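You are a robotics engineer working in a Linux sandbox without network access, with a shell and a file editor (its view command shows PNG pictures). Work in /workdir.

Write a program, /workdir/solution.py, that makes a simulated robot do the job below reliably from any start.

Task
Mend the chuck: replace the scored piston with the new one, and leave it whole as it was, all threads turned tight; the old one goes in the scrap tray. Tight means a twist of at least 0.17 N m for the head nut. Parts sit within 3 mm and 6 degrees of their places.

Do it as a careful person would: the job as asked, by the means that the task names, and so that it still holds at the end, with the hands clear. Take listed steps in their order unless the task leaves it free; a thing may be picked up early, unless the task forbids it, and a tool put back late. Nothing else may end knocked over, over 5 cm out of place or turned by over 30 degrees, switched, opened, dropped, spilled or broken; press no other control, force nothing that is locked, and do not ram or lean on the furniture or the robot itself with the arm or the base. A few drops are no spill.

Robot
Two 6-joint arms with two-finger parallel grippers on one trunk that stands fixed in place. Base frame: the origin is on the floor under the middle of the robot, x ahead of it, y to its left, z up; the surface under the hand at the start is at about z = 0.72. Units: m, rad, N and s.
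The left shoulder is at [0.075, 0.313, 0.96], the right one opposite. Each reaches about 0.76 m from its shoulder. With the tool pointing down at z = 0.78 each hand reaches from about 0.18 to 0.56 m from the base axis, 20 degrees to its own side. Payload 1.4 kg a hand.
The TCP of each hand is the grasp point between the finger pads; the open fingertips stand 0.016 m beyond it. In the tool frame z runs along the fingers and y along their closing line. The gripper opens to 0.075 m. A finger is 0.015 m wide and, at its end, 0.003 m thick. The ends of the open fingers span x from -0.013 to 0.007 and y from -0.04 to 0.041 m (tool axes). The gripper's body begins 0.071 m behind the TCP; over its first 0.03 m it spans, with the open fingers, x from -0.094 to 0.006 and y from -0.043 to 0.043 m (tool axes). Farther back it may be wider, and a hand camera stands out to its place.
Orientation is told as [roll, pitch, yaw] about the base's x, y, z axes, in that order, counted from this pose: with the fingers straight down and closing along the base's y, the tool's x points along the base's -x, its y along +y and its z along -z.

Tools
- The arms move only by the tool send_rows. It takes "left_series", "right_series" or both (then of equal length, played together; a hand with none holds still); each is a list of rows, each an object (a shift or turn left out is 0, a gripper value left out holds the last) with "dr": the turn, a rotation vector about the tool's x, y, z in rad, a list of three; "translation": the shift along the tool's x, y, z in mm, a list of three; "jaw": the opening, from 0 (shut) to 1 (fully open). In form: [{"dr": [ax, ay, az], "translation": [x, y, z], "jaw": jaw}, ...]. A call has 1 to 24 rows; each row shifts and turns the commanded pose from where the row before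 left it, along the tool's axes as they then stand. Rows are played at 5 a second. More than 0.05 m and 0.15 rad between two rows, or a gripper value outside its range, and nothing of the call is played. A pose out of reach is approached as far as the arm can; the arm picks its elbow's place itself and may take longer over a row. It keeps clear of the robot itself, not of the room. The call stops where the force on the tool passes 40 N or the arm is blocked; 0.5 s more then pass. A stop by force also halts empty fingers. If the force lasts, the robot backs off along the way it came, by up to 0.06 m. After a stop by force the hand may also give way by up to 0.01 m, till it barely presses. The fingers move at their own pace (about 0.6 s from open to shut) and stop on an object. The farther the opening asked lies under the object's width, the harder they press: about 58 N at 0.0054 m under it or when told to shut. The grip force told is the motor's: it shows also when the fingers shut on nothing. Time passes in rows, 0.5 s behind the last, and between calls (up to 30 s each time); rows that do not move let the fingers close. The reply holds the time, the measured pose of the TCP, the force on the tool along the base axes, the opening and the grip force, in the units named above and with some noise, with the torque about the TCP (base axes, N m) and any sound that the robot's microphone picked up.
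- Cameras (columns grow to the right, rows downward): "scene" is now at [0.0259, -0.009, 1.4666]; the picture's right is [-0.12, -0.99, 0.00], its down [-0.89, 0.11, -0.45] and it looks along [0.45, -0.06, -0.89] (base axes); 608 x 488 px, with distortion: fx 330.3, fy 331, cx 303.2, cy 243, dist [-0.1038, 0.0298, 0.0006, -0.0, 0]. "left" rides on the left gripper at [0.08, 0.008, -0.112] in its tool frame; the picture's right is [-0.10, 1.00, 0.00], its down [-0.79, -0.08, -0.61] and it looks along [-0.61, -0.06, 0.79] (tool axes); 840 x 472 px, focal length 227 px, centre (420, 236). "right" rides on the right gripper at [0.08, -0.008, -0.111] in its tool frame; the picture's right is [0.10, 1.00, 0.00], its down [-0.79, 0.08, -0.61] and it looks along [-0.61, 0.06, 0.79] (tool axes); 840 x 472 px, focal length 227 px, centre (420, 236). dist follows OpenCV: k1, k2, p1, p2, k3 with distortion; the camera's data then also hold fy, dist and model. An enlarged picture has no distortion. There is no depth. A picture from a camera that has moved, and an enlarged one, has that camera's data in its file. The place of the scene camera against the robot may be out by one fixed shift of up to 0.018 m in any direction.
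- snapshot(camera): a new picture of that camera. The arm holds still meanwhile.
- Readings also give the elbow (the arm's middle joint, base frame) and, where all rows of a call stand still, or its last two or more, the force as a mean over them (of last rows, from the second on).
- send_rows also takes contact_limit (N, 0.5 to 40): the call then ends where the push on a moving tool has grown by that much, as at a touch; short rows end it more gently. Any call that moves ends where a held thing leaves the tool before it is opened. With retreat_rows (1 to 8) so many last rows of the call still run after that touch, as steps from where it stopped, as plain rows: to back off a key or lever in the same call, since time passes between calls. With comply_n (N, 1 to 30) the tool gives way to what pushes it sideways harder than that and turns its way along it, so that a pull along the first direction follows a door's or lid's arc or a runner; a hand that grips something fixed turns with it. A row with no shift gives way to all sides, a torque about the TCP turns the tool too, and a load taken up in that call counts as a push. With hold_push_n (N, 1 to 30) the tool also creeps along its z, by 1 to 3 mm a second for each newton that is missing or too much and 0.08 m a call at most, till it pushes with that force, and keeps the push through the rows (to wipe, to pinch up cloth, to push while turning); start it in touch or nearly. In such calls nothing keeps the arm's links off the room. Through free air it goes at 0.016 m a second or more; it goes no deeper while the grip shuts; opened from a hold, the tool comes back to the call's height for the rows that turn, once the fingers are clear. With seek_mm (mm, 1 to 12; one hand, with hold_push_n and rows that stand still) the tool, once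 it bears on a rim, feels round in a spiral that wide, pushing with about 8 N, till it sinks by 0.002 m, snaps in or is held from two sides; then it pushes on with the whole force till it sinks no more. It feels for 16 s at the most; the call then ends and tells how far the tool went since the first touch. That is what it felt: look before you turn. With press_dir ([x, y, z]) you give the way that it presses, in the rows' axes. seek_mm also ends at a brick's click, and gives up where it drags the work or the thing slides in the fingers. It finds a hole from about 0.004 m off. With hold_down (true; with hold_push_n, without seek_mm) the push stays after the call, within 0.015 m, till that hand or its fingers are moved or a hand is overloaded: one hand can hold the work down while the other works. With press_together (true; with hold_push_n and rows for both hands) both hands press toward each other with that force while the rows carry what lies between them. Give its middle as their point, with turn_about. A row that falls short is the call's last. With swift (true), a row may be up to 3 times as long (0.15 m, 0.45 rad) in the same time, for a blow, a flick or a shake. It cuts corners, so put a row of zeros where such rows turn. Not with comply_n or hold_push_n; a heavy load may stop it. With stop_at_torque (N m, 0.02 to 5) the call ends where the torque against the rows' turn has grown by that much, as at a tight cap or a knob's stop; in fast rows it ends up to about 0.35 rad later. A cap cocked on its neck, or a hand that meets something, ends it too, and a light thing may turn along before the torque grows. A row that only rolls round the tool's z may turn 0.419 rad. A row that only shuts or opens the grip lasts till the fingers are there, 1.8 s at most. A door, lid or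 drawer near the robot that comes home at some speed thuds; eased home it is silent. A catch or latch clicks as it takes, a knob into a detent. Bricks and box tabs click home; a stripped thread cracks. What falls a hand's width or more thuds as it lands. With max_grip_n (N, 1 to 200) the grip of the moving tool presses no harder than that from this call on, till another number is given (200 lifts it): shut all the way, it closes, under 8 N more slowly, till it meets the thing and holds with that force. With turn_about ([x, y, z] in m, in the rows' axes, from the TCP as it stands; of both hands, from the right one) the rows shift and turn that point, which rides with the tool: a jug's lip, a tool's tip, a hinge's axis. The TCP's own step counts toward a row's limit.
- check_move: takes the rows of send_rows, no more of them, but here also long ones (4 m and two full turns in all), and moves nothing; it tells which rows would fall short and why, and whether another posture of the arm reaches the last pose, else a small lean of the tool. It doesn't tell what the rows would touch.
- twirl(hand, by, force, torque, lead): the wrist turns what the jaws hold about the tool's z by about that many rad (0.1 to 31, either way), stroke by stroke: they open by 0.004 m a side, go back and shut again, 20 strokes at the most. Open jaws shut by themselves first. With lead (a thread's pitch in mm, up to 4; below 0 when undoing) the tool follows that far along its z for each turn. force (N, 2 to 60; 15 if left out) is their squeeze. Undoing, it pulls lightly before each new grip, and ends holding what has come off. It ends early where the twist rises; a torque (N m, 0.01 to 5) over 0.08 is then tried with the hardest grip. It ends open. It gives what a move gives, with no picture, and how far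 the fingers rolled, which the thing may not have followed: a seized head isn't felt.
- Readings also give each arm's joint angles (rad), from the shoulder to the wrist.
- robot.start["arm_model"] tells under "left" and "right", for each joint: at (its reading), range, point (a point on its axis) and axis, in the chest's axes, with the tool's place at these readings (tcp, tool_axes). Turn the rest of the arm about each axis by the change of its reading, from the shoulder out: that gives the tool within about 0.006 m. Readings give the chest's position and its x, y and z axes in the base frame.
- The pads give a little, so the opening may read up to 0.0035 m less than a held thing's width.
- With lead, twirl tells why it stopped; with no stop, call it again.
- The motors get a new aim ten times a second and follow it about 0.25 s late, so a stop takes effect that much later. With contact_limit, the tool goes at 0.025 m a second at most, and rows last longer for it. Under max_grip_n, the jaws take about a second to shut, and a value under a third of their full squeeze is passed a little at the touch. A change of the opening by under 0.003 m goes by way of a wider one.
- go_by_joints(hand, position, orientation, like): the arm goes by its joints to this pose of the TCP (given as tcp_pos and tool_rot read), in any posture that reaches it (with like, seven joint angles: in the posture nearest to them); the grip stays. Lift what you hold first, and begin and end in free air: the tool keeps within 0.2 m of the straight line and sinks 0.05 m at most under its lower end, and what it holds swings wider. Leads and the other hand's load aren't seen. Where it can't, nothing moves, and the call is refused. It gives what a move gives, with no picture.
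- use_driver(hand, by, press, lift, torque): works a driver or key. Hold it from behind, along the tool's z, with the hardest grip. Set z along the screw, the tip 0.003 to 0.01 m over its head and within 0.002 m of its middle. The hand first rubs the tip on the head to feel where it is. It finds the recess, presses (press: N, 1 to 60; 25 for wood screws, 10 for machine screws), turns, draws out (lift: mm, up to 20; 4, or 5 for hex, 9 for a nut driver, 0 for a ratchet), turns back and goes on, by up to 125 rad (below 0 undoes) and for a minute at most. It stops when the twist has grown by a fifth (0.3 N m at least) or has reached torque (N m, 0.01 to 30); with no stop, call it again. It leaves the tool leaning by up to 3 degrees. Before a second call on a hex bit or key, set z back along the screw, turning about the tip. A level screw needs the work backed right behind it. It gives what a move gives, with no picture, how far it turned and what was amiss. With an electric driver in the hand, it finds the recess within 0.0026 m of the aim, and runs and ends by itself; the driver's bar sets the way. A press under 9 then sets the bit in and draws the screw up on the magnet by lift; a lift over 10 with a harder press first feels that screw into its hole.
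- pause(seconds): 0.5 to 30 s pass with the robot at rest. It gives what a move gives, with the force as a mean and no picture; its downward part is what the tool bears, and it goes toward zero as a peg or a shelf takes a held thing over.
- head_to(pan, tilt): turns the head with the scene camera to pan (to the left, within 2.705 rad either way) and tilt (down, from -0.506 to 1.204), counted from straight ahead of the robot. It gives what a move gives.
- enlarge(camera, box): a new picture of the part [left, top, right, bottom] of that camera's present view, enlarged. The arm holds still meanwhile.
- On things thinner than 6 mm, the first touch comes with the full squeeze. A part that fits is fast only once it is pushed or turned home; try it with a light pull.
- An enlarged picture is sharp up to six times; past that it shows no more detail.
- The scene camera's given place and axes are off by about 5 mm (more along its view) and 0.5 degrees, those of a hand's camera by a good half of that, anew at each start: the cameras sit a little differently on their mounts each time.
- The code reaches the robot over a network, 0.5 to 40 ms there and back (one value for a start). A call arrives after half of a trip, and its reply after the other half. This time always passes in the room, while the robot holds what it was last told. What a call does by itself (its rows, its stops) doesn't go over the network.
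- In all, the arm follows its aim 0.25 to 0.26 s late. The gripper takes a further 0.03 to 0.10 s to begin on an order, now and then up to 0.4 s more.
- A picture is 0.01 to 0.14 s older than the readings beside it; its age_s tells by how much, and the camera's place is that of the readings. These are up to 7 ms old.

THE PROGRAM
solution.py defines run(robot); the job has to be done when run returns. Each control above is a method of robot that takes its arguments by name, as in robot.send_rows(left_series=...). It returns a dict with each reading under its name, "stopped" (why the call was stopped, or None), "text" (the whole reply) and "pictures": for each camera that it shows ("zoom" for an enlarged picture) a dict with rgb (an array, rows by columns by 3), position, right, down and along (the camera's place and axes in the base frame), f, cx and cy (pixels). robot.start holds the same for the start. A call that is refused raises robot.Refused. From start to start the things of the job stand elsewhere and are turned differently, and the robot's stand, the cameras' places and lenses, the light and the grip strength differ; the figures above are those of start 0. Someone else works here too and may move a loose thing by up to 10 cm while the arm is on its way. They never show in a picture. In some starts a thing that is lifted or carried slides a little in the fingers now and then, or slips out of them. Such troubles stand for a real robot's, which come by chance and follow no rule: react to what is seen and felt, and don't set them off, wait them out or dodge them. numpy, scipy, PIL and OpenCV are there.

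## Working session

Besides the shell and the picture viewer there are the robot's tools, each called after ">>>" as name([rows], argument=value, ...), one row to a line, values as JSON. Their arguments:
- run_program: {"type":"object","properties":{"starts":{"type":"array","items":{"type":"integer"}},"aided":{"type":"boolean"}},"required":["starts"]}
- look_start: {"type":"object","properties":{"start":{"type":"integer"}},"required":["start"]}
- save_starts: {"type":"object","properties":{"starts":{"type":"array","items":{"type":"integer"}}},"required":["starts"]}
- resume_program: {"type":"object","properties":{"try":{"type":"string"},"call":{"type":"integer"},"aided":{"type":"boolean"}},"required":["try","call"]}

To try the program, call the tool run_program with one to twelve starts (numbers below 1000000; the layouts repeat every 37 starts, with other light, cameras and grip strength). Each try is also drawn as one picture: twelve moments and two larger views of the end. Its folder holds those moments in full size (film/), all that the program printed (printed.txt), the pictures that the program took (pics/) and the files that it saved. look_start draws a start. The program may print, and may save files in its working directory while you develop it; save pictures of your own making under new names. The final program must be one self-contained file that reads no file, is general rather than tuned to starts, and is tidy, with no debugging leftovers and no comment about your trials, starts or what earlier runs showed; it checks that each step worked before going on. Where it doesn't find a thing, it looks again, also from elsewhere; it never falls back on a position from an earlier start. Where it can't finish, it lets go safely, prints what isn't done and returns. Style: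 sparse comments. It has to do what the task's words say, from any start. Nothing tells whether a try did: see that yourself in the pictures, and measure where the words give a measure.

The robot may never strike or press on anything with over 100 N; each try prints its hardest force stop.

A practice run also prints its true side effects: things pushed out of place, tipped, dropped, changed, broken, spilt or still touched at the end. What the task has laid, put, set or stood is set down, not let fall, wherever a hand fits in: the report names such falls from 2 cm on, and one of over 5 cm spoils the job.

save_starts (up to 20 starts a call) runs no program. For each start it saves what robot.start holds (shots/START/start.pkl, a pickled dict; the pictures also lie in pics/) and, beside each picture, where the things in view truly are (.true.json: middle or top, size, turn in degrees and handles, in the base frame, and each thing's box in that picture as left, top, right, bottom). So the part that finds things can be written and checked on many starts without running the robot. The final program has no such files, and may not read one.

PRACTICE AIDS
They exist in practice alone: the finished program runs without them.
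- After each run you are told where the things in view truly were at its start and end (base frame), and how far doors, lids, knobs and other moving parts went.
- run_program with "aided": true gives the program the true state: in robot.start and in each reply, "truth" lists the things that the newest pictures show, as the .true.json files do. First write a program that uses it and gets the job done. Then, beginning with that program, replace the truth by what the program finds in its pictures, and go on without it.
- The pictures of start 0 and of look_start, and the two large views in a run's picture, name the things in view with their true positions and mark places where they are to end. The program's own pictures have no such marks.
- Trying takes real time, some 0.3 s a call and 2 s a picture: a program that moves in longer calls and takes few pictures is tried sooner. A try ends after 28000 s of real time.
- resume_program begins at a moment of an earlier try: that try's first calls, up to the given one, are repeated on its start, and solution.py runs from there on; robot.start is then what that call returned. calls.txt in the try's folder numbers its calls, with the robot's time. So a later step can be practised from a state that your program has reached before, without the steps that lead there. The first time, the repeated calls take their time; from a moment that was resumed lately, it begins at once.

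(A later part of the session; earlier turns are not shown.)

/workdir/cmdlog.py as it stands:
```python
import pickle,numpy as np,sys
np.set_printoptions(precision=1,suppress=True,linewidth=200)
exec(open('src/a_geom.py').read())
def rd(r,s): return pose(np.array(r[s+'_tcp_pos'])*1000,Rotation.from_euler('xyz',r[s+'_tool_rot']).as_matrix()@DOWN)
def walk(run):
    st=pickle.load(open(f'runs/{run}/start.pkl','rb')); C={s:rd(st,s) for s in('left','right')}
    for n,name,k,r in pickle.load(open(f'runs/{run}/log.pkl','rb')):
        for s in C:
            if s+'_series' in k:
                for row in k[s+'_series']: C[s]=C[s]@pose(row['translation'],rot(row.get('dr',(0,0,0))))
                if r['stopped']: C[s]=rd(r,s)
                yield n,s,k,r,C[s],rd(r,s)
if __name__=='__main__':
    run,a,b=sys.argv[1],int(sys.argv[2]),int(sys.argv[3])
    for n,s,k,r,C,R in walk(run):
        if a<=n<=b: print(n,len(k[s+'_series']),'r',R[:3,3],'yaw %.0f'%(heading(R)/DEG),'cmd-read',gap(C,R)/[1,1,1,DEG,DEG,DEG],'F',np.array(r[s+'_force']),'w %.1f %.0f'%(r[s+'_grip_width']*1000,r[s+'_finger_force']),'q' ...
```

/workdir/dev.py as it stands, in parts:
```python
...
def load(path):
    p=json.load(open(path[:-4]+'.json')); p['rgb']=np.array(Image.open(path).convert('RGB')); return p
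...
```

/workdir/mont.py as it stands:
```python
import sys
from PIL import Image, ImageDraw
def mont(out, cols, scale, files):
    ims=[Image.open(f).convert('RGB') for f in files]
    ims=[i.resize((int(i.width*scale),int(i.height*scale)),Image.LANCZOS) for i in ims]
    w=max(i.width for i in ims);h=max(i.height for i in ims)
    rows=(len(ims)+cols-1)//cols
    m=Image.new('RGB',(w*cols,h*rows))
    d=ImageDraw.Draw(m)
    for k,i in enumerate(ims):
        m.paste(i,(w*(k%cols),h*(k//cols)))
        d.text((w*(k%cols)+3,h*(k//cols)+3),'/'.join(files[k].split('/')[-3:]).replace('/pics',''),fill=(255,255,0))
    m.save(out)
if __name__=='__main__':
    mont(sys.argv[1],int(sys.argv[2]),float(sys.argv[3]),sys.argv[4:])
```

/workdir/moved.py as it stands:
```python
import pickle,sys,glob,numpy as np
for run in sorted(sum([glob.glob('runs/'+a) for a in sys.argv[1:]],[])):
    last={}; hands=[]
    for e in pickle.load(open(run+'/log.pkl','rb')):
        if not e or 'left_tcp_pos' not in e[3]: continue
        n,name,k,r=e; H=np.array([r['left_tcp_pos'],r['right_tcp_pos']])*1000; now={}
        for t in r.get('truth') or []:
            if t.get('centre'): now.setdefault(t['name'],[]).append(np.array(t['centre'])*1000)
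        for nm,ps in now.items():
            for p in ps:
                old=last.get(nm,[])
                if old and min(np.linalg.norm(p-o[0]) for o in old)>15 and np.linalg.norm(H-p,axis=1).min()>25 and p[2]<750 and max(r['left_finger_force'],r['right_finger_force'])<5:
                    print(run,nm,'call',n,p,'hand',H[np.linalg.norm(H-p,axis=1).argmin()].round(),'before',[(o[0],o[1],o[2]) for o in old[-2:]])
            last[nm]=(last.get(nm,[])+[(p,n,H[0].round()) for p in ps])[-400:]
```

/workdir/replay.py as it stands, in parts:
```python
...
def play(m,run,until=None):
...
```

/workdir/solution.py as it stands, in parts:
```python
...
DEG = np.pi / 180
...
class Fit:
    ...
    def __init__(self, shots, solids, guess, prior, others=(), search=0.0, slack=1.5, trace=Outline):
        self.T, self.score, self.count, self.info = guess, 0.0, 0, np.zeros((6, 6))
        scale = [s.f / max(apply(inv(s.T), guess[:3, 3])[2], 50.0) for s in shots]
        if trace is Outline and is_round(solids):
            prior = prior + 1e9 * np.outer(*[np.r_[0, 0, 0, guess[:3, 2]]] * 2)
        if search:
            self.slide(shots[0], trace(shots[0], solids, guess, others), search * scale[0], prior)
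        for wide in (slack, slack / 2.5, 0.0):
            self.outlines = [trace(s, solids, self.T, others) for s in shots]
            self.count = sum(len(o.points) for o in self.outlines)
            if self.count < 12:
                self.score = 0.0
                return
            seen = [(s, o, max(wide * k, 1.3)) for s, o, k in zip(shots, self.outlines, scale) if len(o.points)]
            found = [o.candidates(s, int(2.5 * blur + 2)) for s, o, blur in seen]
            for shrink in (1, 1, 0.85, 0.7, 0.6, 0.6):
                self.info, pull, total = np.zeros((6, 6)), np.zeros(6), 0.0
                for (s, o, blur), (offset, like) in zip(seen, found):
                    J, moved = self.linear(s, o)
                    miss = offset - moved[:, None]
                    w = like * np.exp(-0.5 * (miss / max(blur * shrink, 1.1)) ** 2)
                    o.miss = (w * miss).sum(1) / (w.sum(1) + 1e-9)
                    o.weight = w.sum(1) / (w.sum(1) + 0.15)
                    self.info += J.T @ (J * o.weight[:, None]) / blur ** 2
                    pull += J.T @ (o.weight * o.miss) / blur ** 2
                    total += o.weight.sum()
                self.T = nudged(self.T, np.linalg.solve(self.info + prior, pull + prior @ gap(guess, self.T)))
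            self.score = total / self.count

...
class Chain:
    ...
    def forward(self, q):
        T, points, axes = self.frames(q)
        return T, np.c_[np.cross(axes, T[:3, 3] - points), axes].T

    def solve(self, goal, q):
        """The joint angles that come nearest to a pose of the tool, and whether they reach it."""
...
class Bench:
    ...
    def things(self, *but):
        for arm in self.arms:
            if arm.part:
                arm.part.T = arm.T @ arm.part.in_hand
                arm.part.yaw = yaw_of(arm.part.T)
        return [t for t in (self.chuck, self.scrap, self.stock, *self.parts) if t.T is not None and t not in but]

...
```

```bash
cd /workdir; grep -E "TROUBLE|CRASH|BLOCKED|unsettled|felt|MISSED|NOT TIGHT|sway" runs/020*/out.txt | cut -c1-190; grep -h "sits" runs/020*/out.txt | awk '{print}' | grep -i bush | cut -c1-150 | head -40
```

```text
runs/020_start1/out.txt:TROUBLE 426 the guide bush does not sit in its place
runs/020_start1/out.txt:TROUBLE 478 the guide bush is not in sight
runs/020_start1/out.txt:TROUBLE 523 the guide bush is not in sight
runs/020_start1/out.txt:TROUBLE 575 the guide bush is not in sight
runs/020_start1/out.txt:TROUBLE 618 the guide bush is not in sight
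runs/020_start1/out.txt:TROUBLE 669 the guide bush is not in sight
runs/020_start1/out.txt:CRASH Traceback (most recent call last):
runs/020_start12/out.txt:  sway [-2.25  0.25  0.44  0.04  0.06  0.03]
runs/020_start12/out.txt:  sway [-2.23  0.66 -0.01 -0.    0.09 -0.03]
runs/020_start12/out.txt:  sway [-1.71 -0.35  0.45  0.05  0.14 -0.07]
runs/020_start12/out.txt:  sway [-2.41  0.33  0.01  0.08  0.06 -0.06]
runs/020_start12/out.txt:  sway [-1.84  0.41  0.06 -0.07  0.07 -0.13]
runs/020_start12/out.txt:  sway [-0.66  1.79 -0.29 -0.01  0.01  0.05]
runs/020_start12/out.txt:  sway [-2.09  0.13 -0.13  0.02  0.04  0.05]
runs/020_start12/out.txt:  sway [ 1.32  0.35  1.32  0.01 -0.08 -0.04]
runs/020_start12/out.txt:293 felt -1.4 T [475.4 134.4 826. ] aim-read [ 1.1 -1.4 -3.4 -0.5 -0.5 -0.4] F [-0.9 -0.3  4.3] M [0.08 0.17 0.04] w 8.6 58
runs/020_start12/out.txt:  sway [-1.78  1.21 -0.11  0.06  0.03 -0.07]
runs/020_start12/out.txt:  sway [-1.27  1.78 -0.15  0.04 -0.    0.09]
runs/020_start12/out.txt:  sway [-1.05  1.67  0.08  0.13  0.1   0.05]
runs/020_start12/out.txt:  sway [-1.87 -0.4  -0.13  0.01  0.03 -0.13]
runs/020_start13/out.txt:  sway [ 1.56 -0.13  0.52 -0.1   0.04 -0.01]
runs/020_start13/out.txt:  sway [ 1.14 -1.18 -0.04 -0.   -0.03 -0.04]
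runs/020_start16/out.txt:  sway [-1.73  0.12 -0.55 -0.15  0.05 -0.04]
runs/020_start16/out.txt:146 BLOCKED [-2.06  1.43 -5.33  0.21  0.64  0.12] T [529.9 143.2 839.1] aim-read [ 4.9 -0.4  0.5 -0.2 -0.3  0. ] F [ 3.3 -0.4  1.5] M [-0.01  0.04 -0.03] w 44.2 0
runs/020_start16/out.txt:TROUBLE 146 something is in the way of the left hand
runs/020_start16/out.txt:  sway [-1.82  0.3  -0.43 -0.16 -0.01  0.01]
runs/020_start16/out.txt:  sway [-1.78  0.08  0.47 -0.12 -0.04 -0.02]
runs/020_start16/out.txt:  unsettled 349 [ 2.51 -2.47  4.87 -0.23 -0.42 -0.14]
runs/020_start16/out.txt:443 felt -8.8 T [530.  185.  823.4] aim-read [ 5.6  0.8  5.3 -0.3 -1.  -0.2] F [17.8 -5.3 -0.8] M [0.07 0.13 0.1 ] w 24.1 52
runs/020_start16/out.txt:  unsettled 476 [-0.94  0.95 -1.2   0.02  0.28  0.14]
runs/020_start16/out.txt:  sway [-1.26  1.29 -0.12 -0.03  0.21  0.08]
runs/020_start23/out.txt:  sway [-1.5   1.04  0.21 -0.05 -0.14 -0.08]
runs/020_start23/out.txt:519 felt -10.0 T [530.8  88.3 816.1] aim-read [ 3.   1.6  8.7 -0.2 -0.5 -0.2] F [ 8.9 -3.9 -2.8] M [0.08 0.05 0.  ] w 8.6 55
runs/020_start23/out.txt:  sway [-1.62  0.57  0.45  0.03 -0.2   0.02]
runs/020_start23/out.txt:  unsettled 624 [-0.74  0.76 -0.39  0.17  0.16  0.06]
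runs/020_start23/out.txt:  sway [-0.48 -1.29  0.84  0.03 -0.18  0.12]
runs/020_start29/out.txt:  sway [-0.29  1.8  -0.43  0.12 -0.03  0.06]
runs/020_start29/out.txt:  sway [-0.33  1.73  0.52  0.12 -0.11  0.  ]
runs/020_start29/out.txt:  sway [-0.38  1.61 -0.41  0.25 -0.11  0.04]
runs/020_start29/out.txt:  sway [ 1.32  1.26  0.62 -0.05 -0.3  -0.05]
runs/020_start29/out.txt:  sway [ 1.11  1.3   0.07  0.03 -0.33  0.  ]
runs/020_start30/out.txt:255 felt -5.6 T [371.1 184.  819.8] aim-read [ 1.1 -0.9  2.6 -0.4 -0.9 -0.2] F [ 6.1 -3.2 -4.1] M [ 0.08  0.18 -0.09] w 8.6 56
runs/020_start30/out.txt:  sway [ 0.35 -1.57  0.07 -0.08 -0.11 -0.01]
runs/020_start34/out.txt:295 felt 0.8 T [481.4 233.7 827.2] aim-read [-6.3  5.3 -6.8  0.2  1.7 -0. ] F [ 3.9 -0.4 -2.1] M [-0.06 -0.1  -0.01] w 8.8 58
runs/020_start34/out.txt:301 felt -8.5 T [471.2 236.  818.3] aim-read [ 3.4  3.1  3.  -0.5 -1.3  0.1] F [ 3.5 -2.2 -1.7] M [0.01 0.06 0.01] w 8.8 58
runs/020_start34/out.txt:358 felt -8.4 T [476.4 234.6 823.3] aim-read [ 2.6  1.9  3.1 -0.3 -1.   0.2] F [ 5.  -1.2 -1.5] M [-0.01  0.09  0.06] w 24.5 58
runs/020_start35/out.txt:  sway [-0.88  1.34 -0.07  0.1  -0.11  0.  ]
runs/020_start35/out.txt:  sway [-1.57 -0.06  0.56 -0.08  0.01 -0.05]
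runs/020_start8/out.txt:  sway [0.98 1.22 0.36 0.1  0.   0.04]
runs/020_start8/out.txt:432 felt -11.2 T [539.8 128.4 821.2] aim-read [ 1.9 -1.1  5.5 -0.2 -0.9 -0.1] F [11.9 -4.5 -1.4] M [0.1  0.11 0.05] w 24.3 52
  sits 426 guide bush 0.37 96 [ 0.08 -0.14  0.28  0.11  0.08  0.  ]
  sits 426 guide bush 0.35 96 [ 0.07 -0.13  0.34  0.1   0.08  0.  ]
  sits 426 guide bush 0.34 96 [ 0.07 -0.11  0.42  0.08  0.08  0.  ]
  sits 426 guide bush 0.14 93 [ 0.01 -0.02  5.95  0.02  0.01 -0.  ]
  sits 426 guide bush 0.14 107 [ 0.01 -0.01 12.21 -0.    0.01  0.  ]
  sits 426 guide bush 0.14 107 [ 0.   -0.01 12.22 -0.    0.    0.  ]
  sits 426 guide bush 0.06 107 [ 0.   -0.01 16.8   0.    0.   -0.  ]
  sits 426 guide bush 0.07 107 [ 0.    0.   22.87 -0.    0.   -0.  ]
  sits 431 guide bush 0.33 96 [ 0.07 -0.14  0.64  0.12  0.08  0.  ]
  sits 431 guide bush 0.30 96 [ 0.06 -0.1   0.77  0.08  0.07  0.  ]
  sits 431 guide bush 0.30 96 [ 0.06 -0.11  0.76  0.09  0.07  0.  ]
  sits 431 guide bush 0.25 95 [ 0.03 -0.06  2.51  0.06  0.04  0.  ]
  sits 431 guide bush 0.14 108 [ 0.01 -0.01 12.78  0.    0.01 -0.  ]
  sits 431 guide bush 0.14 108 [ 0.01 -0.01 12.82  0.    0.    0.  ]
  sits 431 guide bush 0.14 108 [ 0.01 -0.01 12.85  0.    0.    0.  ]
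  sits 431 guide bush 0.07 106 [ 0.    0.   25.14 -0.01 -0.    0.  ]
  sits 434 guide bush 0.30 96 [ 0.07 -0.03  0.54  0.01  0.08  0.  ]
  sits 434 guide bush 0.31 96 [ 0.07 -0.03  0.58  0.01  0.08  0.  ]
  sits 434 guide bush 0.31 96 [ 0.07 -0.04  0.61  0.01  0.08  0.  ]
  sits 434 guide bush 0.16 95 [ 0.03 -0.02  5.39  0.03  0.03 -0.  ]
  sits 434 guide bush 0.13 108 [ 0.02 -0.01 11.48  0.01  0.01  0.  ]
  sits 434 guide bush 0.12 108 [ 0.01 -0.01 11.62  0.   -0.    0.  ]
  sits 434 guide bush 0.07 108 [ 0.   -0.   13.25 -0.    0.    0.  ]
  sits 434 guide bush 0.05 108 [ 0.    0.   22.14 -0.    0.    0.  ]
  sits 482 guide bush 0.25 96 [ 0.03 -0.05  0.86  0.03  0.05 -0.  ]
  sits 482 guide bush 0.25 96 [ 0.03 -0.04  0.95  0.02  0.04 -0.  ]
  sits 482 guide bush 0.25 96 [ 0.03 -0.04  0.99  0.02  0.04 -0.  ]
  sits 482 guide bush 0.23 96 [ 0.02 -0.05  2.38  0.06  0.03  0.  ]
  sits 482 guide bush 0.12 108 [ 0.01 -0.01 12.3   0.01 -0.   -0.  ]
  sits 482 guide bush 0.12 108 [ 0.01 -0.   12.52 -0.   -0.    0.  ]
  sits 482 guide bush 0.12 108 [ 0.   -0.   12.67 -0.01 -0.    0.  ]
  sits 482 guide bush 0.08 106 [ 0.01 -0.01 25.33  0.01  0.01 -0.  ]
  sits 485 guide bush 0.32 97 [ 0.01  0.01  0.47 -0.05  0.01  0.  ]
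  sits 485 guide bush 0.32 97 [ 0.    0.01  0.56 -0.06  0.01 -0.  ]
  sits 485 guide bush 0.32 97 [ 0.    0.01  0.6  -0.06  0.01 -0.  ]
  sits 485 guide bush 0.17 96 [-0.02  0.01  5.63  0.   -0.02 -0.  ]
  sits 485 guide bush 0.16 109 [ 0.02 -0.01 12.06  0.01  0.01 -0.  ]
  sits 485 guide bush 0.16 109 [ 0.03 -0.01 12.06  0.02  0.02  0.  ]
  sits 485 guide bush 0.14 109 [ 0.03 -0.02 12.22  0.02  0.02  0.  ]
  sits 485 guide bush 0.05 108 [-0.01  0.01 21.31 -0.01 -0.01 -0.  ]
```

```bash
cd /workdir && cat pic.py; for p in "new piston" gasket "guide bush" "jaw head" "head nut"; do echo "sits $p: $(grep -h "sits [0-9]* $p" runs/020*/out.txt | grep -v ' 4[238][0-9] guide' | sed -E "s/.*$p ([0-9.]+) .*/\1/" | sort | tr '\n' ' ')"; done; for p in "new piston" "scored piston" gasket "guide bush" "jaw head" "head nut" "scrap tray"; do echo "see $p: $(grep -h "see [0-9]* $p" runs/020*/out.txt | sed -E "s/.*\('([0-9.]+) .*/\1/" | sort | head -14| tr '\n' ' ')";  echo "held $p: $(grep -h "held [0-9]* $p" runs/020*/out.txt | sed -E "s/.*$p ([0-9.]+) .*/\1/" | sort | head -14| tr '\n' ' ')"; done; echo fix $(grep -h "  fix " runs/020*/out.txt | awk '{print $3"/"$4}' | sort | head -60); grep -H "sits.*bush" runs/020*/out.txt | grep -v start1/ | cut -c1-100; grep -h mount runs/020*/out.txt
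```

```text
import sys,pickle,glob,subprocess
run='runs/'+sys.argv[1]
log=pickle.load(open(run+'/log.pkl','rb')); n=[l[0] for l in log if l and l[1]=='enlarge']
F=sorted(glob.glob(run+'/pics/*_zoom.png'),key=lambda f:int(f.split('/')[-1].split('_')[0]))
if len(n)!=len(F): print('count',len(n),len(F))
m=dict(zip(n,F))
subprocess.run(['python3','mont.py','/tmp/m.png',sys.argv[2],sys.argv[3]]+[m[int(a)] for a in sys.argv[4:]])
sits new piston: 0.70 0.73 0.73 0.74 0.74 0.74 0.75 0.75 0.75 0.75 0.78 0.79 
sits gasket: 0.63 0.63 0.64 0.64 0.64 0.65 0.65 0.66 0.66 0.67 0.67 0.72 
sits guide bush: 0.05 0.06 0.07 0.07 0.07 0.08 0.08 0.09 0.09 0.10 0.11 0.11 0.11 0.12 0.12 0.15 0.15 0.15 0.15 0.16 0.16 0.16 0.16 0.16 0.16 0.17 0.17 0.18 0.20 0.25 0.25 0.25 0.26 0.32 0.32 0.32 0.32 0.32 0.33 0.33 0.33 0.34 0.34 0.35 0.35 0.37 0.37 0.38 0.47 0.48 0.48 0.48 0.49 0.49 0.50 0.51 0.52 0.52 
sits jaw head: 0.72 0.72 0.74 0.75 0.76 0.77 0.77 0.78 0.79 0.79 0.80 
sits head nut: 0.60 0.61 0.62 0.66 0.67 0.67 0.68 0.69 0.70 0.70 0.70 0.71 0.71 0.72 0.72 0.72 0.72 0.72 0.73 0.73 0.74 0.74 
see new piston: 0.49 0.66 0.69 0.72 0.75 0.76 0.76 0.77 0.77 0.77 0.77 0.77 0.77 0.81 
held new piston: 0.50 0.64 0.72 0.72 0.73 0.73 0.73 0.74 0.74 0.74 0.74 0.74 0.75 0.75 
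see scored piston: 0.53 0.54 0.55 0.55 0.55 0.56 0.57 0.57 0.57 0.58 0.58 0.58 0.69 0.69 
held scored piston: 0.49 0.50 0.53 0.53 0.53 0.54 0.55 0.55 0.55 0.56 0.57 0.59 0.63 0.65 
see gasket: 0.68 0.69 0.70 0.71 0.71 0.71 0.71 0.72 0.72 0.72 0.72 0.72 0.72 0.73 
held gasket: 0.59 0.59 0.60 0.60 0.61 0.61 0.61 0.61 0.62 0.63 0.63 0.63 0.63 0.63 
see guide bush: 0.63 0.63 0.65 0.65 0.66 0.68 0.68 0.68 0.69 0.69 0.69 0.69 0.69 0.69 
held guide bush: 0.50 0.51 0.51 0.52 0.52 0.53 0.53 0.53 0.53 0.53 0.53 0.53 0.53 0.54 
see jaw head: 0.77 0.79 0.80 0.80 0.80 0.80 0.80 0.80 0.81 0.81 0.81 0.81 0.81 0.81 
held jaw head: 0.67 0.68 0.68 0.72 0.72 0.74 0.74 0.74 0.75 0.76 0.76 0.76 0.76 0.76 
see head nut: 0.65 0.66 0.66 0.73 0.73 0.75 0.75 0.75 0.75 0.75 0.76 0.76 0.76 0.76 
held head nut: 0.53 0.53 0.56 0.59 0.59 0.59 0.60 0.60 0.60 0.60 0.60 0.61 0.61 0.61 
see scrap tray: 0.42 0.44 0.45 0.46 0.47 0.48 0.48 0.49 0.49 0.49 0.50 0.54 
held scrap tray: 
fix 0.00/0 0.00/0 0.00/0 0.00/0 0.00/10 0.00/4 0.50/68 0.50/99 0.57/153 0.59/160 0.59/89 0.60/106 0.60/34 0.61/163 0.61/315 0.61/437 0.61/523 0.61/63 0.62/169 0.62/455 0.62/481 0.62/515 0.62/559 0.62/620 0.62/634 0.62/869 0.63/466 0.63/466 0.63/467 0.63/467 0.63/468 0.63/479 0.63/508 0.63/517 0.63/545 0.63/629 0.63/673 0.63/702 0.63/721 0.63/74 0.63/803 0.63/815 0.64/216 0.64/282 0.64/293 0.64/334 0.64/336 0.64/386 0.64/395 0.64/400 0.64/415 0.64/465 0.64/488 0.64/496 0.64/546 0.64/549 0.64/549 0.64/603 0.64/62 0.64/671
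runs/020_start12/out.txt:  sits 366 guide bush 0.52 93 [ 0.01  0.04 -0.67 -0.04 -0.01 -0.  ]
runs/020_start13/out.txt:  sits 361 guide bush 0.48 97 [-0.04 -0.16 -0.03  0.12 -0.04  0.  ]
runs/020_start16/out.txt:  sits 450 guide bush 0.48 95 [-0.06 -0.17 -0.4   0.13 -0.04  0.  ]
runs/020_start23/out.txt:  sits 588 guide bush 0.47 98 [-0.08 -0.16 -0.31  0.12 -0.06  0.  ]
runs/020_start25/out.txt:  sits 375 guide bush 0.51 96 [ 0.02  0.04  0.03 -0.04 -0.   -0.  ]
runs/020_start29/out.txt:  sits 324 guide bush 0.49 95 [ 0.03  0.03  0.37 -0.03  0.01 -0.  ]
runs/020_start30/out.txt:  sits 317 guide bush 0.50 95 [-0.02  0.01 -0.44 -0.02 -0.03 -0.  ]
runs/020_start34/out.txt:  sits 365 guide bush 0.48 95 [-0.04 -0.16  0.19  0.12 -0.04  0.  ]
runs/020_start35/out.txt:  sits 357 guide bush 0.52 97 [-0.02 -0.   -0.14 -0.   -0.03 -0.  ]
runs/020_start6/out.txt:  sits 359 guide bush 0.49 96 [ 0.05  0.19  0.12 -0.16  0.03 -0.  ]
runs/020_start8/out.txt:  sits 439 guide bush 0.53 103 [ 0.01  0.04 -0.12 -0.02 -0.    0.  ]
mount 0.7270036651337866 [-1.38 -0.98  2.48  0.04  0.13 -0.03]
mount 0.7709502808403869 [-2.65 -0.29 -1.47 -0.16 -0.19  0.32]
mount 0.7942906535430363 [-0.68  1.74  3.58 -0.01 -0.03  0.12]
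mount 0.7771606663457751 [-4.6   3.7  -1.6  -0.16 -0.07  0.04]
mount 0.7821482563878854 [ 0.09 -1.54 -3.09 -0.05 -0.1   0.22]
mount 0.7642343805309595 [-1.53  1.39 -0.37  0.01 -0.04  0.13]
mount 0.7918521035626149 [ 5.98  0.69 -2.11  0.11  0.2  -0.19]
mount 0.7563223572910176 [ 1.22 -1.97  0.48 -0.18 -0.11 -0.03]
mount 0.7935261622083902 [-1.57  1.81  2.49 -0.08  0.16 -0.09]
mount 0.7856522770221672 [ 2.   -1.06  1.14  0.23  0.32 -0.16]
mount 0.793571198199792 [-0.79 -0.19  0.77 -0.11  0.13 -0.28]
mount 0.7910008172457308 [-3.31 -2.45  2.42  0.25  0.04 -0.05]
mount 0.7666077232001978 [ 2.17 -0.15  1.65 -0.16 -0.05  0.26]
mount 0.7227011600814469 [ 2.28  3.17 -1.59 -0.28  0.04  0.12]
mount 0.7790097040969414 [ 6.23 -3.9  -7.98  0.02  0.29 -0.06]
mount 0.8066820944151368 [ 1.06  0.25  0.26 -0.17  0.17  0.02]
mount 0.8000728736742088 [-0.56  1.72 -1.24  0.29  0.17 -0.04]
mount 0.784737772292304 [ 2.36 -0.63  0.45  0.12  0.5   0.09]
mount 0.7604974601989299 [-3.54  0.54  3.71 -0.28 -0.07 -0.31]
```

```bash
cd /workdir && python3 pic.py 020_start1 3 0.5 425 426 431 434 482 485
```

```text
(no output)
```

View /tmp/m.png

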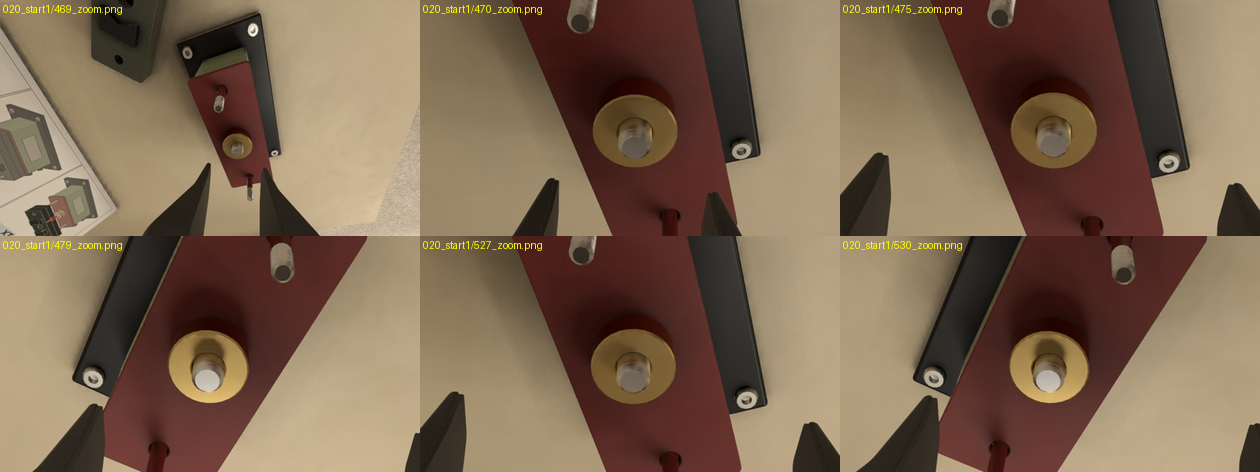

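```bash
cd /workdir && cat replay.py; grep -H "held.*bush" runs/020_start{1,6,8}/out.txt | cut -c1-170; grep -h "see [0-9]* new piston.*0\.49" -B3 -A8 runs/020*/out.txt | cut -c1-200; grep -H "held [0-9]* new piston 0.50" runs/020*/out.txt; python3 moved.py '020*'
```

```text
"""Replays a run's own solution.py against its logged replies."""
import sys,os,types,pickle,glob,json,io,contextlib
import numpy as np
from PIL import Image
class End(BaseException): pass
class Tape:
    class Refused(Exception): pass
    def __init__(s,run,until=None):
        s.run=run='/workdir/runs/'+run; s.tape=pickle.load(open(run+'/log.pkl','rb')); s.n=0; s.until=until or len(s.tape)
        f=run+'/start.pkl'
        s.start=pickle.load(open(f if os.path.exists(f) else '/workdir/shots/%s/start.pkl'%run.split('start')[-1],'rb'))
        s.pics=dict(zip([l[0] for l in s.tape if l[1]=='enlarge'],sorted(glob.glob(run+'/pics/*_zoom.png'),key=lambda f:int(f.split('/')[-1].split('_')[0]))))
    def __getattr__(s,name):
        def f(**k):
            if s.n>=s.until: raise End()
            l=s.tape[s.n]; s.n+=1
            if l[1]!=name: print('DIVERGED',l[0],l[1],name,file=sys.stderr); raise End()
            r=dict(l[3])
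            if name=='enlarge':
                p=json.load(open(s.pics[l[0]][:-4]+'.json')); p['rgb']=np.array(Image.open(s.pics[l[0]]).convert('RGB')); r['pictures']={'zoom':p}
            return r
        return f
def module(run):
    m=types.ModuleType('sol'); sys.modules['sol']=m
    exec(compile(open('/workdir/runs/'+run+'/solution.py').read(),'solution.py','exec'),m.__dict__)
    m.keep=lambda *a:None
    return m
def play(m,run,until=None):
    t=Tape(run,until); s=m.Spy(t); jobs=[]; init=m.Bench.__init__
    def hook(j,r): jobs.append(j); init(j,r)
    m.Bench.__init__=hook; out=io.StringIO()
    with contextlib.redirect_stdout(out):
        try: m.exp(s)
        except End: pass
        except m.Trouble: pass
    m.Bench.__init__=init
    return jobs[0],out.getvalue()
runs/020_start1/out.txt:  held 294 guide bush 0.56 79 [-1.1  0.   0.4 -0.  -0.   0. ] 0.57 79 [-1.6  0.1  1.  -0.2 -0.6  0. ]
runs/020_start1/out.txt:  held 296 guide bush 0.63 79 [-0.3  0.   0.5 -0.  -0.   0. ] 0.62 81 [-1.1  0.1  1.3  0.  -1.  -0. ]
runs/020_start1/out.txt:  held 410 guide bush 0.61 80 [ 0.2  0.1 -0.1  0.  -0.1  0. ] 0.62 80 [-0.4  0.1  0.4  0.1 -1.1 -0. ]
runs/020_start1/out.txt:  held 412 guide bush 0.54 80 [ 0.  0. -0.  0. -0. -0.] 0.55 80 [-0.3  0.1  0.3  0.1 -0.6 -0. ]
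runs/020_start1/out.txt:  held 415 guide bush 0.51 80 [ 0.1 -0.  -0.2 -0.  -0.   0. ] 0.53 79 [ 1.5 -0.1 -2.   0.1  3.1 -0. ]
runs/020_start6/out.txt:  held 189 guide bush 0.57 79 [-1.  -0.1  0.2  0.  -0.  -0. ] 0.58 78 [ 0.4  0.  -1.5  0.   3.1 -0. ]
runs/020_start6/out.txt:  held 191 guide bush 0.59 79 [-0.2 -0.   0.2  0.  -0.  -0. ] 0.62 78 [ 1.2  0.1 -1.5 -0.   3.1  0. ]
runs/020_start6/out.txt:  held 343 guide bush 0.59 79 [-0.4 -0.1  0.3 -0.  -0.   0. ] 0.62 79 [ 0.8 -0.  -1.1 -0.1  2.9  0. ]
runs/020_start6/out.txt:  held 345 guide bush 0.55 79 [-0.   0.   0.1 -0.  -0.   0. ] 0.56 79 [ 1.2  0.1 -1.5  0.1  2.9 -0. ]
runs/020_start6/out.txt:  held 347 guide bush 0.54 79 [-0. -0.  0. -0. -0.  0.] 0.56 79 [ 1.2  0.1 -1.5  0.   2.9 -0. ]
runs/020_start8/out.txt:  held 249 guide bush 0.58 82 [-0.5 -0.2  0.4 -0.  -0.   0. ] 0.59 82 [-1.4 -0.2  1.6 -0.  -1.1  0. ]
runs/020_start8/out.txt:  held 251 guide bush 0.58 82 [-0.1 -0.   0.2 -0.  -0.   0. ] 0.60 82 [-0.9 -0.1  1.2 -0.  -1.1 -0. ]
runs/020_start8/out.txt:  held 418 guide bush 0.56 80 [ 0.2 -0.1 -0.2 -0.  -0.1  0. ] 0.57 80 [-0.5 -0.2  0.5 -0.1 -1.1  0. ]
runs/020_start8/out.txt:  held 420 guide bush 0.55 80 [ 0.1 -0.  -0.2 -0.  -0.1  0. ] 0.56 80 [-0.5 -0.1  0.6 -0.1 -1.1  0. ]
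runs/020_start8/out.txt:  held 422 guide bush 0.53 80 [-0.  -0.  -0.  -0.  -0.1  0. ] 0.55 80 [-0.7 -0.   0.9 -0.1 -1.   0. ]
STEP 7 put_on ['new piston'] call 274 cpu 28
BRING new piston 3.0 5.0 left
  travel left [ 334. -246.  802.] level 780.0 clash 0 24
  see 278 new piston 20 0 ('0.49 202', array([ 333.68, -249.44,  726.5 ]), array([-3.98,  2.89,  2.5 , -0.06, -0.03, -0.  ]))
  held 285 new piston 0.72 195 [-1.8  0.1  3.3  0.  -0.  -0. ] 0.76 196 [-2.6 -0.   5.   0.1 -0.7 -0.1]
  travel left [471. 227. 843.] level 840.0 clash 0 26
  held 288 new piston 0.78 197 [-0.5 -0.1  1.2  0.  -0.  -0. ] 0.79 196 [-0.8 -0.1  1.6 -0.  -0.6  0. ]
  held 293 new piston 0.77 197 [-0.1 -0.   0.3 -0.  -0.   0. ] 0.78 196 [-0.2 -0.   0.3 -0.  -0.5  0. ]
  fix 294 0.71 561 [ 0.12  0.43 -0.12 -0.1  -0.01  0.05]
  lined up 299 [-0.66 -0.23 21.54 -0.04  0.08 -0.17]
300 entered -9.6 T [469.1 227.8 820.2] aim-read [-0.1  2.6 -0.2 -0.1 -0.5  0.4] F [0.5 0.2 1.6] M [ 0.03  0.08 -0.03] w 8.5 54
302 pressed -0.3 T [468.6 227.9 809.6] aim-read [-22.3   6.7 -18.8   0.7   4.9   0.4] F [2.9 0.8 4.7] M [-0.04  0.1  -0.12] w 8.5 54
runs/020_start30/out.txt:  held 242 new piston 0.50 191 [-0.4 -0.  -0.1 -0.  -0.   0. ] 0.50 192 [-0.5 -0.  -0.  -0.  -0.7  0. ]
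runs/020_start1 guide bush call 304 [ 389. -279.  727.] hand [ 501. -110.  850.] before [(array([ 505., -111.,  838.]), 293, array([ 265.,  322., 1078.])), (array([ 387., -279.,  745.]), 295, array([ 265.,  322., 1078.]))]
runs/020_start1 scored piston call 351 [ 274. -296.  746.] hand [ 365. -221.  798.] before [(array([ 270., -293.,  790.]), 340, array([ 265.,  322., 1078.])), (array([ 272., -296.,  762.]), 342, array([ 265.,  322., 1078.]))]
runs/020_start12 guide bush call 221 [385. 338. 727.] hand [479. 183. 930.] before [(array([485., 127., 839.]), 210, array([484., 129., 852.])), (array([385., 342., 748.]), 212, array([383., 341., 760.]))]
runs/020_start8 guide bush call 259 [391. 342. 727.] hand [535. 120. 852.] before [(array([534., 128., 838.]), 248, array([532., 121., 858.])), (array([389., 346., 747.]), 250, array([387., 348., 765.]))]
runs/020_start8 scored piston call 338 [ 576. -100.  746.] hand [ 444. -303.  800.] before [(array([ 577., -103.,  792.]), 327, array([ 256.,  324., 1080.])), (array([ 572., -103.,  765.]), 329, array([ 256.,  324., 1080.]))]
```

```bash
cd /workdir && grep -B6 -A8 "BLOCKED" runs/020_start16/out.txt | cut -c1-220; python3 cmdlog.py 020_start16 136 148; grep -B5 -A4 "unsettled 349" runs/020_start16/out.txt | cut -c1-220;  python3 cmdlog.py 020_start16 339 350
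```

```text
SWEEP [  12.   -120.76   83.24]
  travel left [532. 142. 865.] level 840.0 clash 0 21
  fix 100 0.70 597 [ 0.3   0.15  0.16  0.08 -0.13 -0.08]
  undone 0.00 rise 1.4
  undone 0.57 rise 1.4
  undone 1.13 rise 0.7
146 BLOCKED [-2.06  1.43 -5.33  0.21  0.64  0.12] T [529.9 143.2 839.1] aim-read [ 4.9 -0.4  0.5 -0.2 -0.3  0. ] F [ 3.3 -0.4  1.5] M [-0.01  0.04 -0.03] w 44.2 0
TROUBLE 146 something is in the way of the left hand
   TRUTH [('new piston', [0.414, -0.133, 0.742], 109.0, 0), ('head gasket', [0.535, 0.178, 0.788], -90.0, 0), ('jaw head', [0.535, 0.178, 0.808], -90.0, 0), ('head nut', [0.437, 0.082, 0.729], 143.0, 0), ('head nut', [0.
SWEEP [  12.   -120.76   83.24]
  undone 0.00 rise 1.2
  undone 0.57 rise 0.8
  undone 1.13 rise 0.8
  undone 1.70 rise 0.8
  undone 2.27 rise 1.4
136 1 r [536.9 131.7 847.5] yaw -120 cmd-read [ 3.4  2.6  0.7  0.  -0.1  0.2] F [-2.3 -0.1 -0.8] w 44.2 0 q [  20.   60.   44.   77.   77. -100.] 
137 1 r [536.7 131.5 847.4] yaw -120 cmd-read [ 3.6  2.8  0.8 -0.  -0.2  0.3] F [-2.8  0.7  0.2] w 44.2 0 q [  20.   60.   44.   77.   77. -100.] 
138 1 r [537.  132.2 847.5] yaw -120 cmd-read [ 3.5  2.6 -0.2  0.1 -0.2 -0. ] F [ 0.1 -0.6 -0.9] w 44.2 0 q [  20.   60.   44.   77.   77. -101.] 
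139 1 r [537.  132.1 847.5] yaw -120 cmd-read [ 3.5  2.7 -0.2  0.1 -0.2 -0. ] F [-0.3  0.3  1.3] w 44.2 0 q [  20.   60.   44.   77.   77. -101.] 
140 1 r [533.7 133.6 840.3] yaw -120 cmd-read [ 5.2  1.   1.1 -0.  -0.4  0. ] F [ 4.8 -1.9  0.1] w 44.2 0 q [  20.   60.   45.   76.   77. -101.] 
141 1 r [537.5 131.4 852. ] yaw -120 cmd-read [ 3.9  1.7 -1.1  0.  -0.1  0.1] F [-10.6   4.2  -1.1] w 44.2 0 q [  20.   59.   43.   77.   77. -100.] 
142 1 r [538.  131.5 851.9] yaw -120 cmd-read [ 3.4  1.6 -1.   0.1  0.   0. ] F [ 1.4 -0.9  0.3] w 44.2 0 q [  20.   59.   43.   77.   77. -101.] 
143 1 r [537.9 131.5 851.8] yaw -120 cmd-read [ 3.5  1.6 -0.9  0.1  0.   0. ] F [ 2.2 -1.4  0.2] w 44.2 0 q [  20.   59.   43.   77.   77. -101.] 
144 1 r [534.3 132.1 840.4] yaw -120 cmd-read [ 4.3 -0.2 -0.3 -0.2 -0.1  0.1] F [ 7.2 -2.4  0.9] w 44.2 0 q [  20.   60.   45.   76.   77. -101.] 
145 1 r [533.7 132.3 839.6] yaw -120 cmd-read [ 4.9 -0.4  0.5 -0.3 -0.3  0. ] F [ 2.4 -0.8  1.1] w 44.2 0 q [  20.   60.   45.   76.   77. -101.] 
146 1 r [533.7 132.3 839.6] yaw -120 cmd-read [ 4.9 -0.4  0.5 -0.2 -0.3  0. ] F [ 3.3 -0.4  1.5] w 44.2 0 q [  20.   60.   45.   76.   77. -101.] 
147 4 r [529.1 133.2 837.4] yaw -121 cmd-read [ 4.6 -0.9  2.2 -0.2 -0.3  0.2] F [-1.1  0.1 -0.2] w 44.2 0 q [  20.   59.   48.   75.   77. -101.] 
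148 1 r [529.2 133.2 837.5] yaw -121 cmd-read [ 4.5 -0.9  2.1 -0.1 -0.2  0.2] F [-0.9  0.7  0.6] w 44.2 0 q [  20.   59.   48.   75.   77. -101.] 
  travel left [520.  15. 809.] level 900.0 clash 0 13
  see 340 scrap tray 24 0 ('0.54 330', array([517.59,  12.54, 718.95]), array([-3.78, -1.48, -1.05,  0.45, -0.17, -0.48]))
  travel left [516.  13. 783.] level 780.0 clash 0 6
  held 343 scored piston 0.55 166 [ 0.2  0.1 -0.3 -0.   0.   0. ] 0.55 166 [ 0.3  0.1 -0.5 -0.1 -0.1  0. ]
  fix 344 0.64 216 [-0.07 -0.04  0.74  0.11 -0.29  0.18]
  unsettled 349 [ 2.51 -2.47  4.87 -0.23 -0.42 -0.14]
351 put 1.5 T [517.9  11.7 764.3] aim-read [ 2.9  2.4 -9.9  0.   0.7  0.2] F [ 4.1 -1.8  2.2] M [ 0.1   0.13 -0.01] w 8.6 52
  see 357 scored piston 15 0 ('0.57 193', array([520.27,   9.51, 725.43]), array([ 0.92, -1.32,  1.43, -0.04, -0.01,  0.  ]))
STEP 7 put_on ['new piston'] call 357 cpu 30
BRING new piston 2.0 5.0 left
339 1 r [525.3   0.7 817.6] yaw -32 cmd-read [ 2.5 -2.2 -2.7 -0.1  0.1 -0. ] F [-3.1  2.1 -0.4] w 8.6 53 q [32. 72. 28. 63. 89.  1.] 
341 9 r [520.6  -1.  782.3] yaw -32 cmd-read [ 3.  -0.   0.7 -0.1 -0.1  0.2] F [ 9.  -6.8  0.2] w 8.6 53 q [33. 72. 36. 56. 89.  1.] 
342 1 r [520.3  -1.  781.9] yaw -32 cmd-read [ 3.3 -0.   1.1 -0.1 -0.1  0.2] F [ 2.6 -0.3  0.3] w 8.6 53 q [33. 72. 36. 56. 89.  1.] 
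345 1 r [518.7   2.1 769.9] yaw -32 cmd-read [ 7.2 -0.2  2.3 -0.5 -0.3 -0. ] F [-14.6   9.8   0.4] w 8.6 53 q [33. 72. 38. 54. 89.  1.] 
346 1 r [518.9   2.1 770.4] yaw -32 cmd-read [ 7.  -0.2  1.8 -0.5 -0.3 -0. ] F [-2.7  2.  -0.1] w 8.6 53 q [33. 72. 38. 54. 89.  1.] 
347 1 r [519.    2.1 770.4] yaw -32 cmd-read [ 6.9 -0.2  1.8 -0.5 -0.3 -0. ] F [-2.8  1.1 -0.5] w 8.6 53 q [33. 72. 38. 54. 89.  1.] 
348 1 r [524.6  -0.4 780.8] yaw -32 cmd-read [ 3.1  2.3 -3.3 -0.1  0.4  0.1] F [-15.8   9.9   1. ] w 8.6 53 q [33. 73. 34. 56. 89.  1.] 
349 1 r [524.7  -0.5 780.4] yaw -32 cmd-read [ 3.   2.4 -2.9 -0.1  0.4  0.1] F [-4.2  1.8  0.6] w 8.6 53 q [33. 73. 34. 56. 89.  1.] 
350 7 r [523.7   0.2 767.2] yaw -32 cmd-read [  2.8   2.5 -10.1   0.    0.7   0.2] F [ 5.  -4.   2.5] w 8.6 53 q [33. 72. 38. 52. 89.  1.] 
```

```bash
cd /workdir && cat > t22.py <<'E'
from replay import *
run=sys.argv[1]
src=open('/workdir/runs/'+run+'/solution.py').read().replace("            if k:\n                size","            REC.append((len(self.robot.log),k,within,miss/U,np.linalg.solve(self.chain.forward(self.q)[1],miss)/DEG,self.q/DEG))\n            if k:\n                size")
src=src.replace("        self.T, self.score, self.count, self.info = guess, 0.0, 0, np.zeros((6, 6))\n","        self.T, self.score, self.count, self.info = guess, 0.0, 0, np.zeros((6, 6)); c=sys._getframe(1).f_code.co_name\n        if c in('see_on_chuck','see_held'): FITS.append((c,sys._getframe(1).f_locals['part'].name,len(sys._getframe(1).f_locals['self'].robot.log),shots[0],guess,prior,[(t.name,t.T) for t in sys._getframe(1).f_locals['self'].things(sys._getframe(1).f_locals['part'])],search,slack,sys._getframe(1).f_locals['arm'].T))\n")
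m=types.ModuleType('sol'); sys.modules['sol']=m; m.REC=[]; m.FITS=[]
exec(compile(src,'solution.py','exec'),m.__dict__); m.keep=lambda *a:None
j,out=play(m,run,440 if run=='020_start1' else None)
print(run,len(j.robot.log),len(m.REC))
pickle.dump(m.REC,open('/tmp/rec_%s.pkl'%run,'wb'))
seen=set(); F=[]
for f in m.FITS:
    if f[2] not in seen:
        seen.add(f[2]); s=f[3]; F.append(f[:3]+(dict(rgb=s.rgb,f=s.f,cx=s.centre[0]+.5,cy=s.centre[1]+.5,T=s.T,hidden=s.hidden),)+f[4:])
pickle.dump(F,open('/tmp/fits_%s.pkl'%run,'wb'))
E
time (ls -d runs/020* | sed 's#runs/##' | xargs -P2 -I{} python3 t22.py {})
```

```text
020_start1 440 195
020_start12 595 259
020_start13 584 253
020_start16 754 276
020_start23 1086 333
020_start25 618 285
020_start29 544 228
020_start30 542 236
020_start34 592 262
020_start35 591 258
020_start6 586 261
020_start8 709 280
real	4m22.819s
user	8m6.858s
sys	0m14.065s
```

```bash
cd /workdir && cat > t23.py <<'E'
import pickle,glob,numpy as np
np.set_printoptions(precision=2,suppress=True,linewidth=200)
for f in sorted(glob.glob('/tmp/rec_020*.pkl')):
    R=pickle.load(open(f,'rb')); S=[]
    for r in R:
        if r[1]==0: S.append([])
        S[-1].append(r)
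    rat=[ (b[3][:3]@a[3][:3])/(a[3][:3]@a[3][:3]) for s in S for a,b in zip(s[1:],s[2:])]
    print(f[9:-4],np.bincount([len(s)-1 for s in S],minlength=9),'ratio',np.percentile(rat,[10,25,50,75,90]))
    for s in S:
        if len(s)>5 and ('16' in f or '23' in f):
            print('   ',s[0][0],s[0][2],s[0][5].round(),*[r[3][:3].round(1) for r in s])
E
python3 t23.py | cut -c1-260
```

```text
020_start1 [36 25 21  5  4  1  0  0  0] ratio [-0.89 -0.18  0.05  0.53  0.98]
020_start12 [39 48 20  8  4  2  0  0  0] ratio [-0.52 -0.03  0.5   0.71  0.87]
020_start13 [52 48 20  6  3  1  0  0  0] ratio [-0.4  -0.07  0.28  0.64  0.88]
020_start16 [47 33 29  4  4  4  1  0  1] ratio [-0.89 -0.2   0.32  0.66  0.94]
    45 1.0 [  10.   52.   59.   71.   78. -107.] [-2.1  0.7 -1.6] [-2.2  0.1 -2.5] [-1.3  0.3 -0.9] [ 1.3 -0.2  2.4] [-1.8  0.4 -3.7] [0.7 0.  1.2]
    135 1.0 [  20.   60.   44.   77.   77. -101.] [-0.2 -0.7  2.4] [ 0.3 -1.3  2.4] [ 0.6 -0.7  2.5] [-2.7  0.8 -4.6] [ 1.8 -0.4  6.7] [-2.1  1.4 -5.3]
    194 1.0 [  21.   60.   43.   77.   77. -100.] [ 1.1 -2.   2.4] [ 0.8 -2.   2.1] [-2.2 -0.2 -3.1] [ 1.2 -1.2  4.7] [-2.1  1.2 -5.5] [ 1.2 -0.4  2.6] [-1.3  0.9 -0.5]
    436 0.45 [14. 58. 49. 63. 89.  1.] [0.3 0.5 4.4] [ 0.6  0.8 -0.7] [-0.4  0.4 -0.2] [-0.4  0.4 -0.3] [-0.4  0.5 -0.2] [-0.4  0.5 -0.2]
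    468 0.45 [ 19.  59.  46.  74.  89. -71.] [-0.2 -1.   1.1] [-0.6 -0.3  0.8] [-0.7  0.5  0.4] [-1.  -0.1  0.2] [-0.2 -0.2  1.2] [ 0.8 -0.4  2.2] [-2.  -0.1 -2.2] [-0.   0.7  1.9] [-0.9  1.  -1.2]
    507 0.45 [ 19.  61.  40.  80. 101. 102.] [ 1.3 -1.3  2.2] [ 2.1 -1.   2.9] [ 1.2 -0.8  0.8] [ 0.8 -0.4 -0.3] [-0.  -0.8 -0.6] [-0.4  0.1 -1.1]
020_start23 [61 49 28  9  6  0  1  1  1] ratio [-0.38  0.07  0.41  0.7   0.98]
    573 0.45 [24. 59. 48. 57. 88. -1.] [0.3 2.2 1.3] [-0.3  1.2  0.5] [-0.6  0.7  0.6] [0.  1.5 0.2] [-0.3 -1.  -0.1] [-0.2 -0.9  0.2] [-0.1 -0.6  0.3]
    612 0.45 [ 16.  61.  45.  74.  77. 106.] [-1.3  1.   2.9] [-1.4 -0.  -0.4] [-0.7  1.3 -1.5] [1.1 0.8 1.3] [-0.6  0.9  1.4] [-0.   0.8 -4.6] [-0.4  0.9 -3.6] [-0.3  0.7 -2.5] [-0.7  0.8 -0.4]
    893 0.45 [ 22.  61.  43.  74. 109.  73.] [-1.6  0.8  1.8] [-0.5 -0.3 -1.8] [-0.9  0.2 -1.6] [-1.   0.4 -1.3] [-0.5  1.3  0.7] [ 1.   1.1 -0.6] [0.2 1.4 0.7] [ 0.4  0.3 -0. ]
020_start25 [54 36 21 12  3  3  1  1  0] ratio [-0.58 -0.16  0.22  0.61  0.86]
020_start29 [36 63 13  3  3  0  0  0  0] ratio [-0.56  0.16  0.29  0.64  1.01]
020_start30 [47 46 11  8  4  2  0  0  0] ratio [-0.47 -0.09  0.33  0.65  0.99]
020_start34 [55 48 17  5  4  1  2  0  0] ratio [-0.81 -0.21  0.34  0.59  0.87]
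020_start35 [48 60 15  3  4  1  1  0  0] ratio [-0.49 -0.16  0.27  0.57  0.76]
020_start6 [51 48 20  6  3  0  1  1  0] ratio [-0.4   0.04  0.48  0.72  0.93]
020_start8 [66 47 18  9  3  0  1  1  0] ratio [-0.66 -0.22  0.06  0.43  0.93]
```

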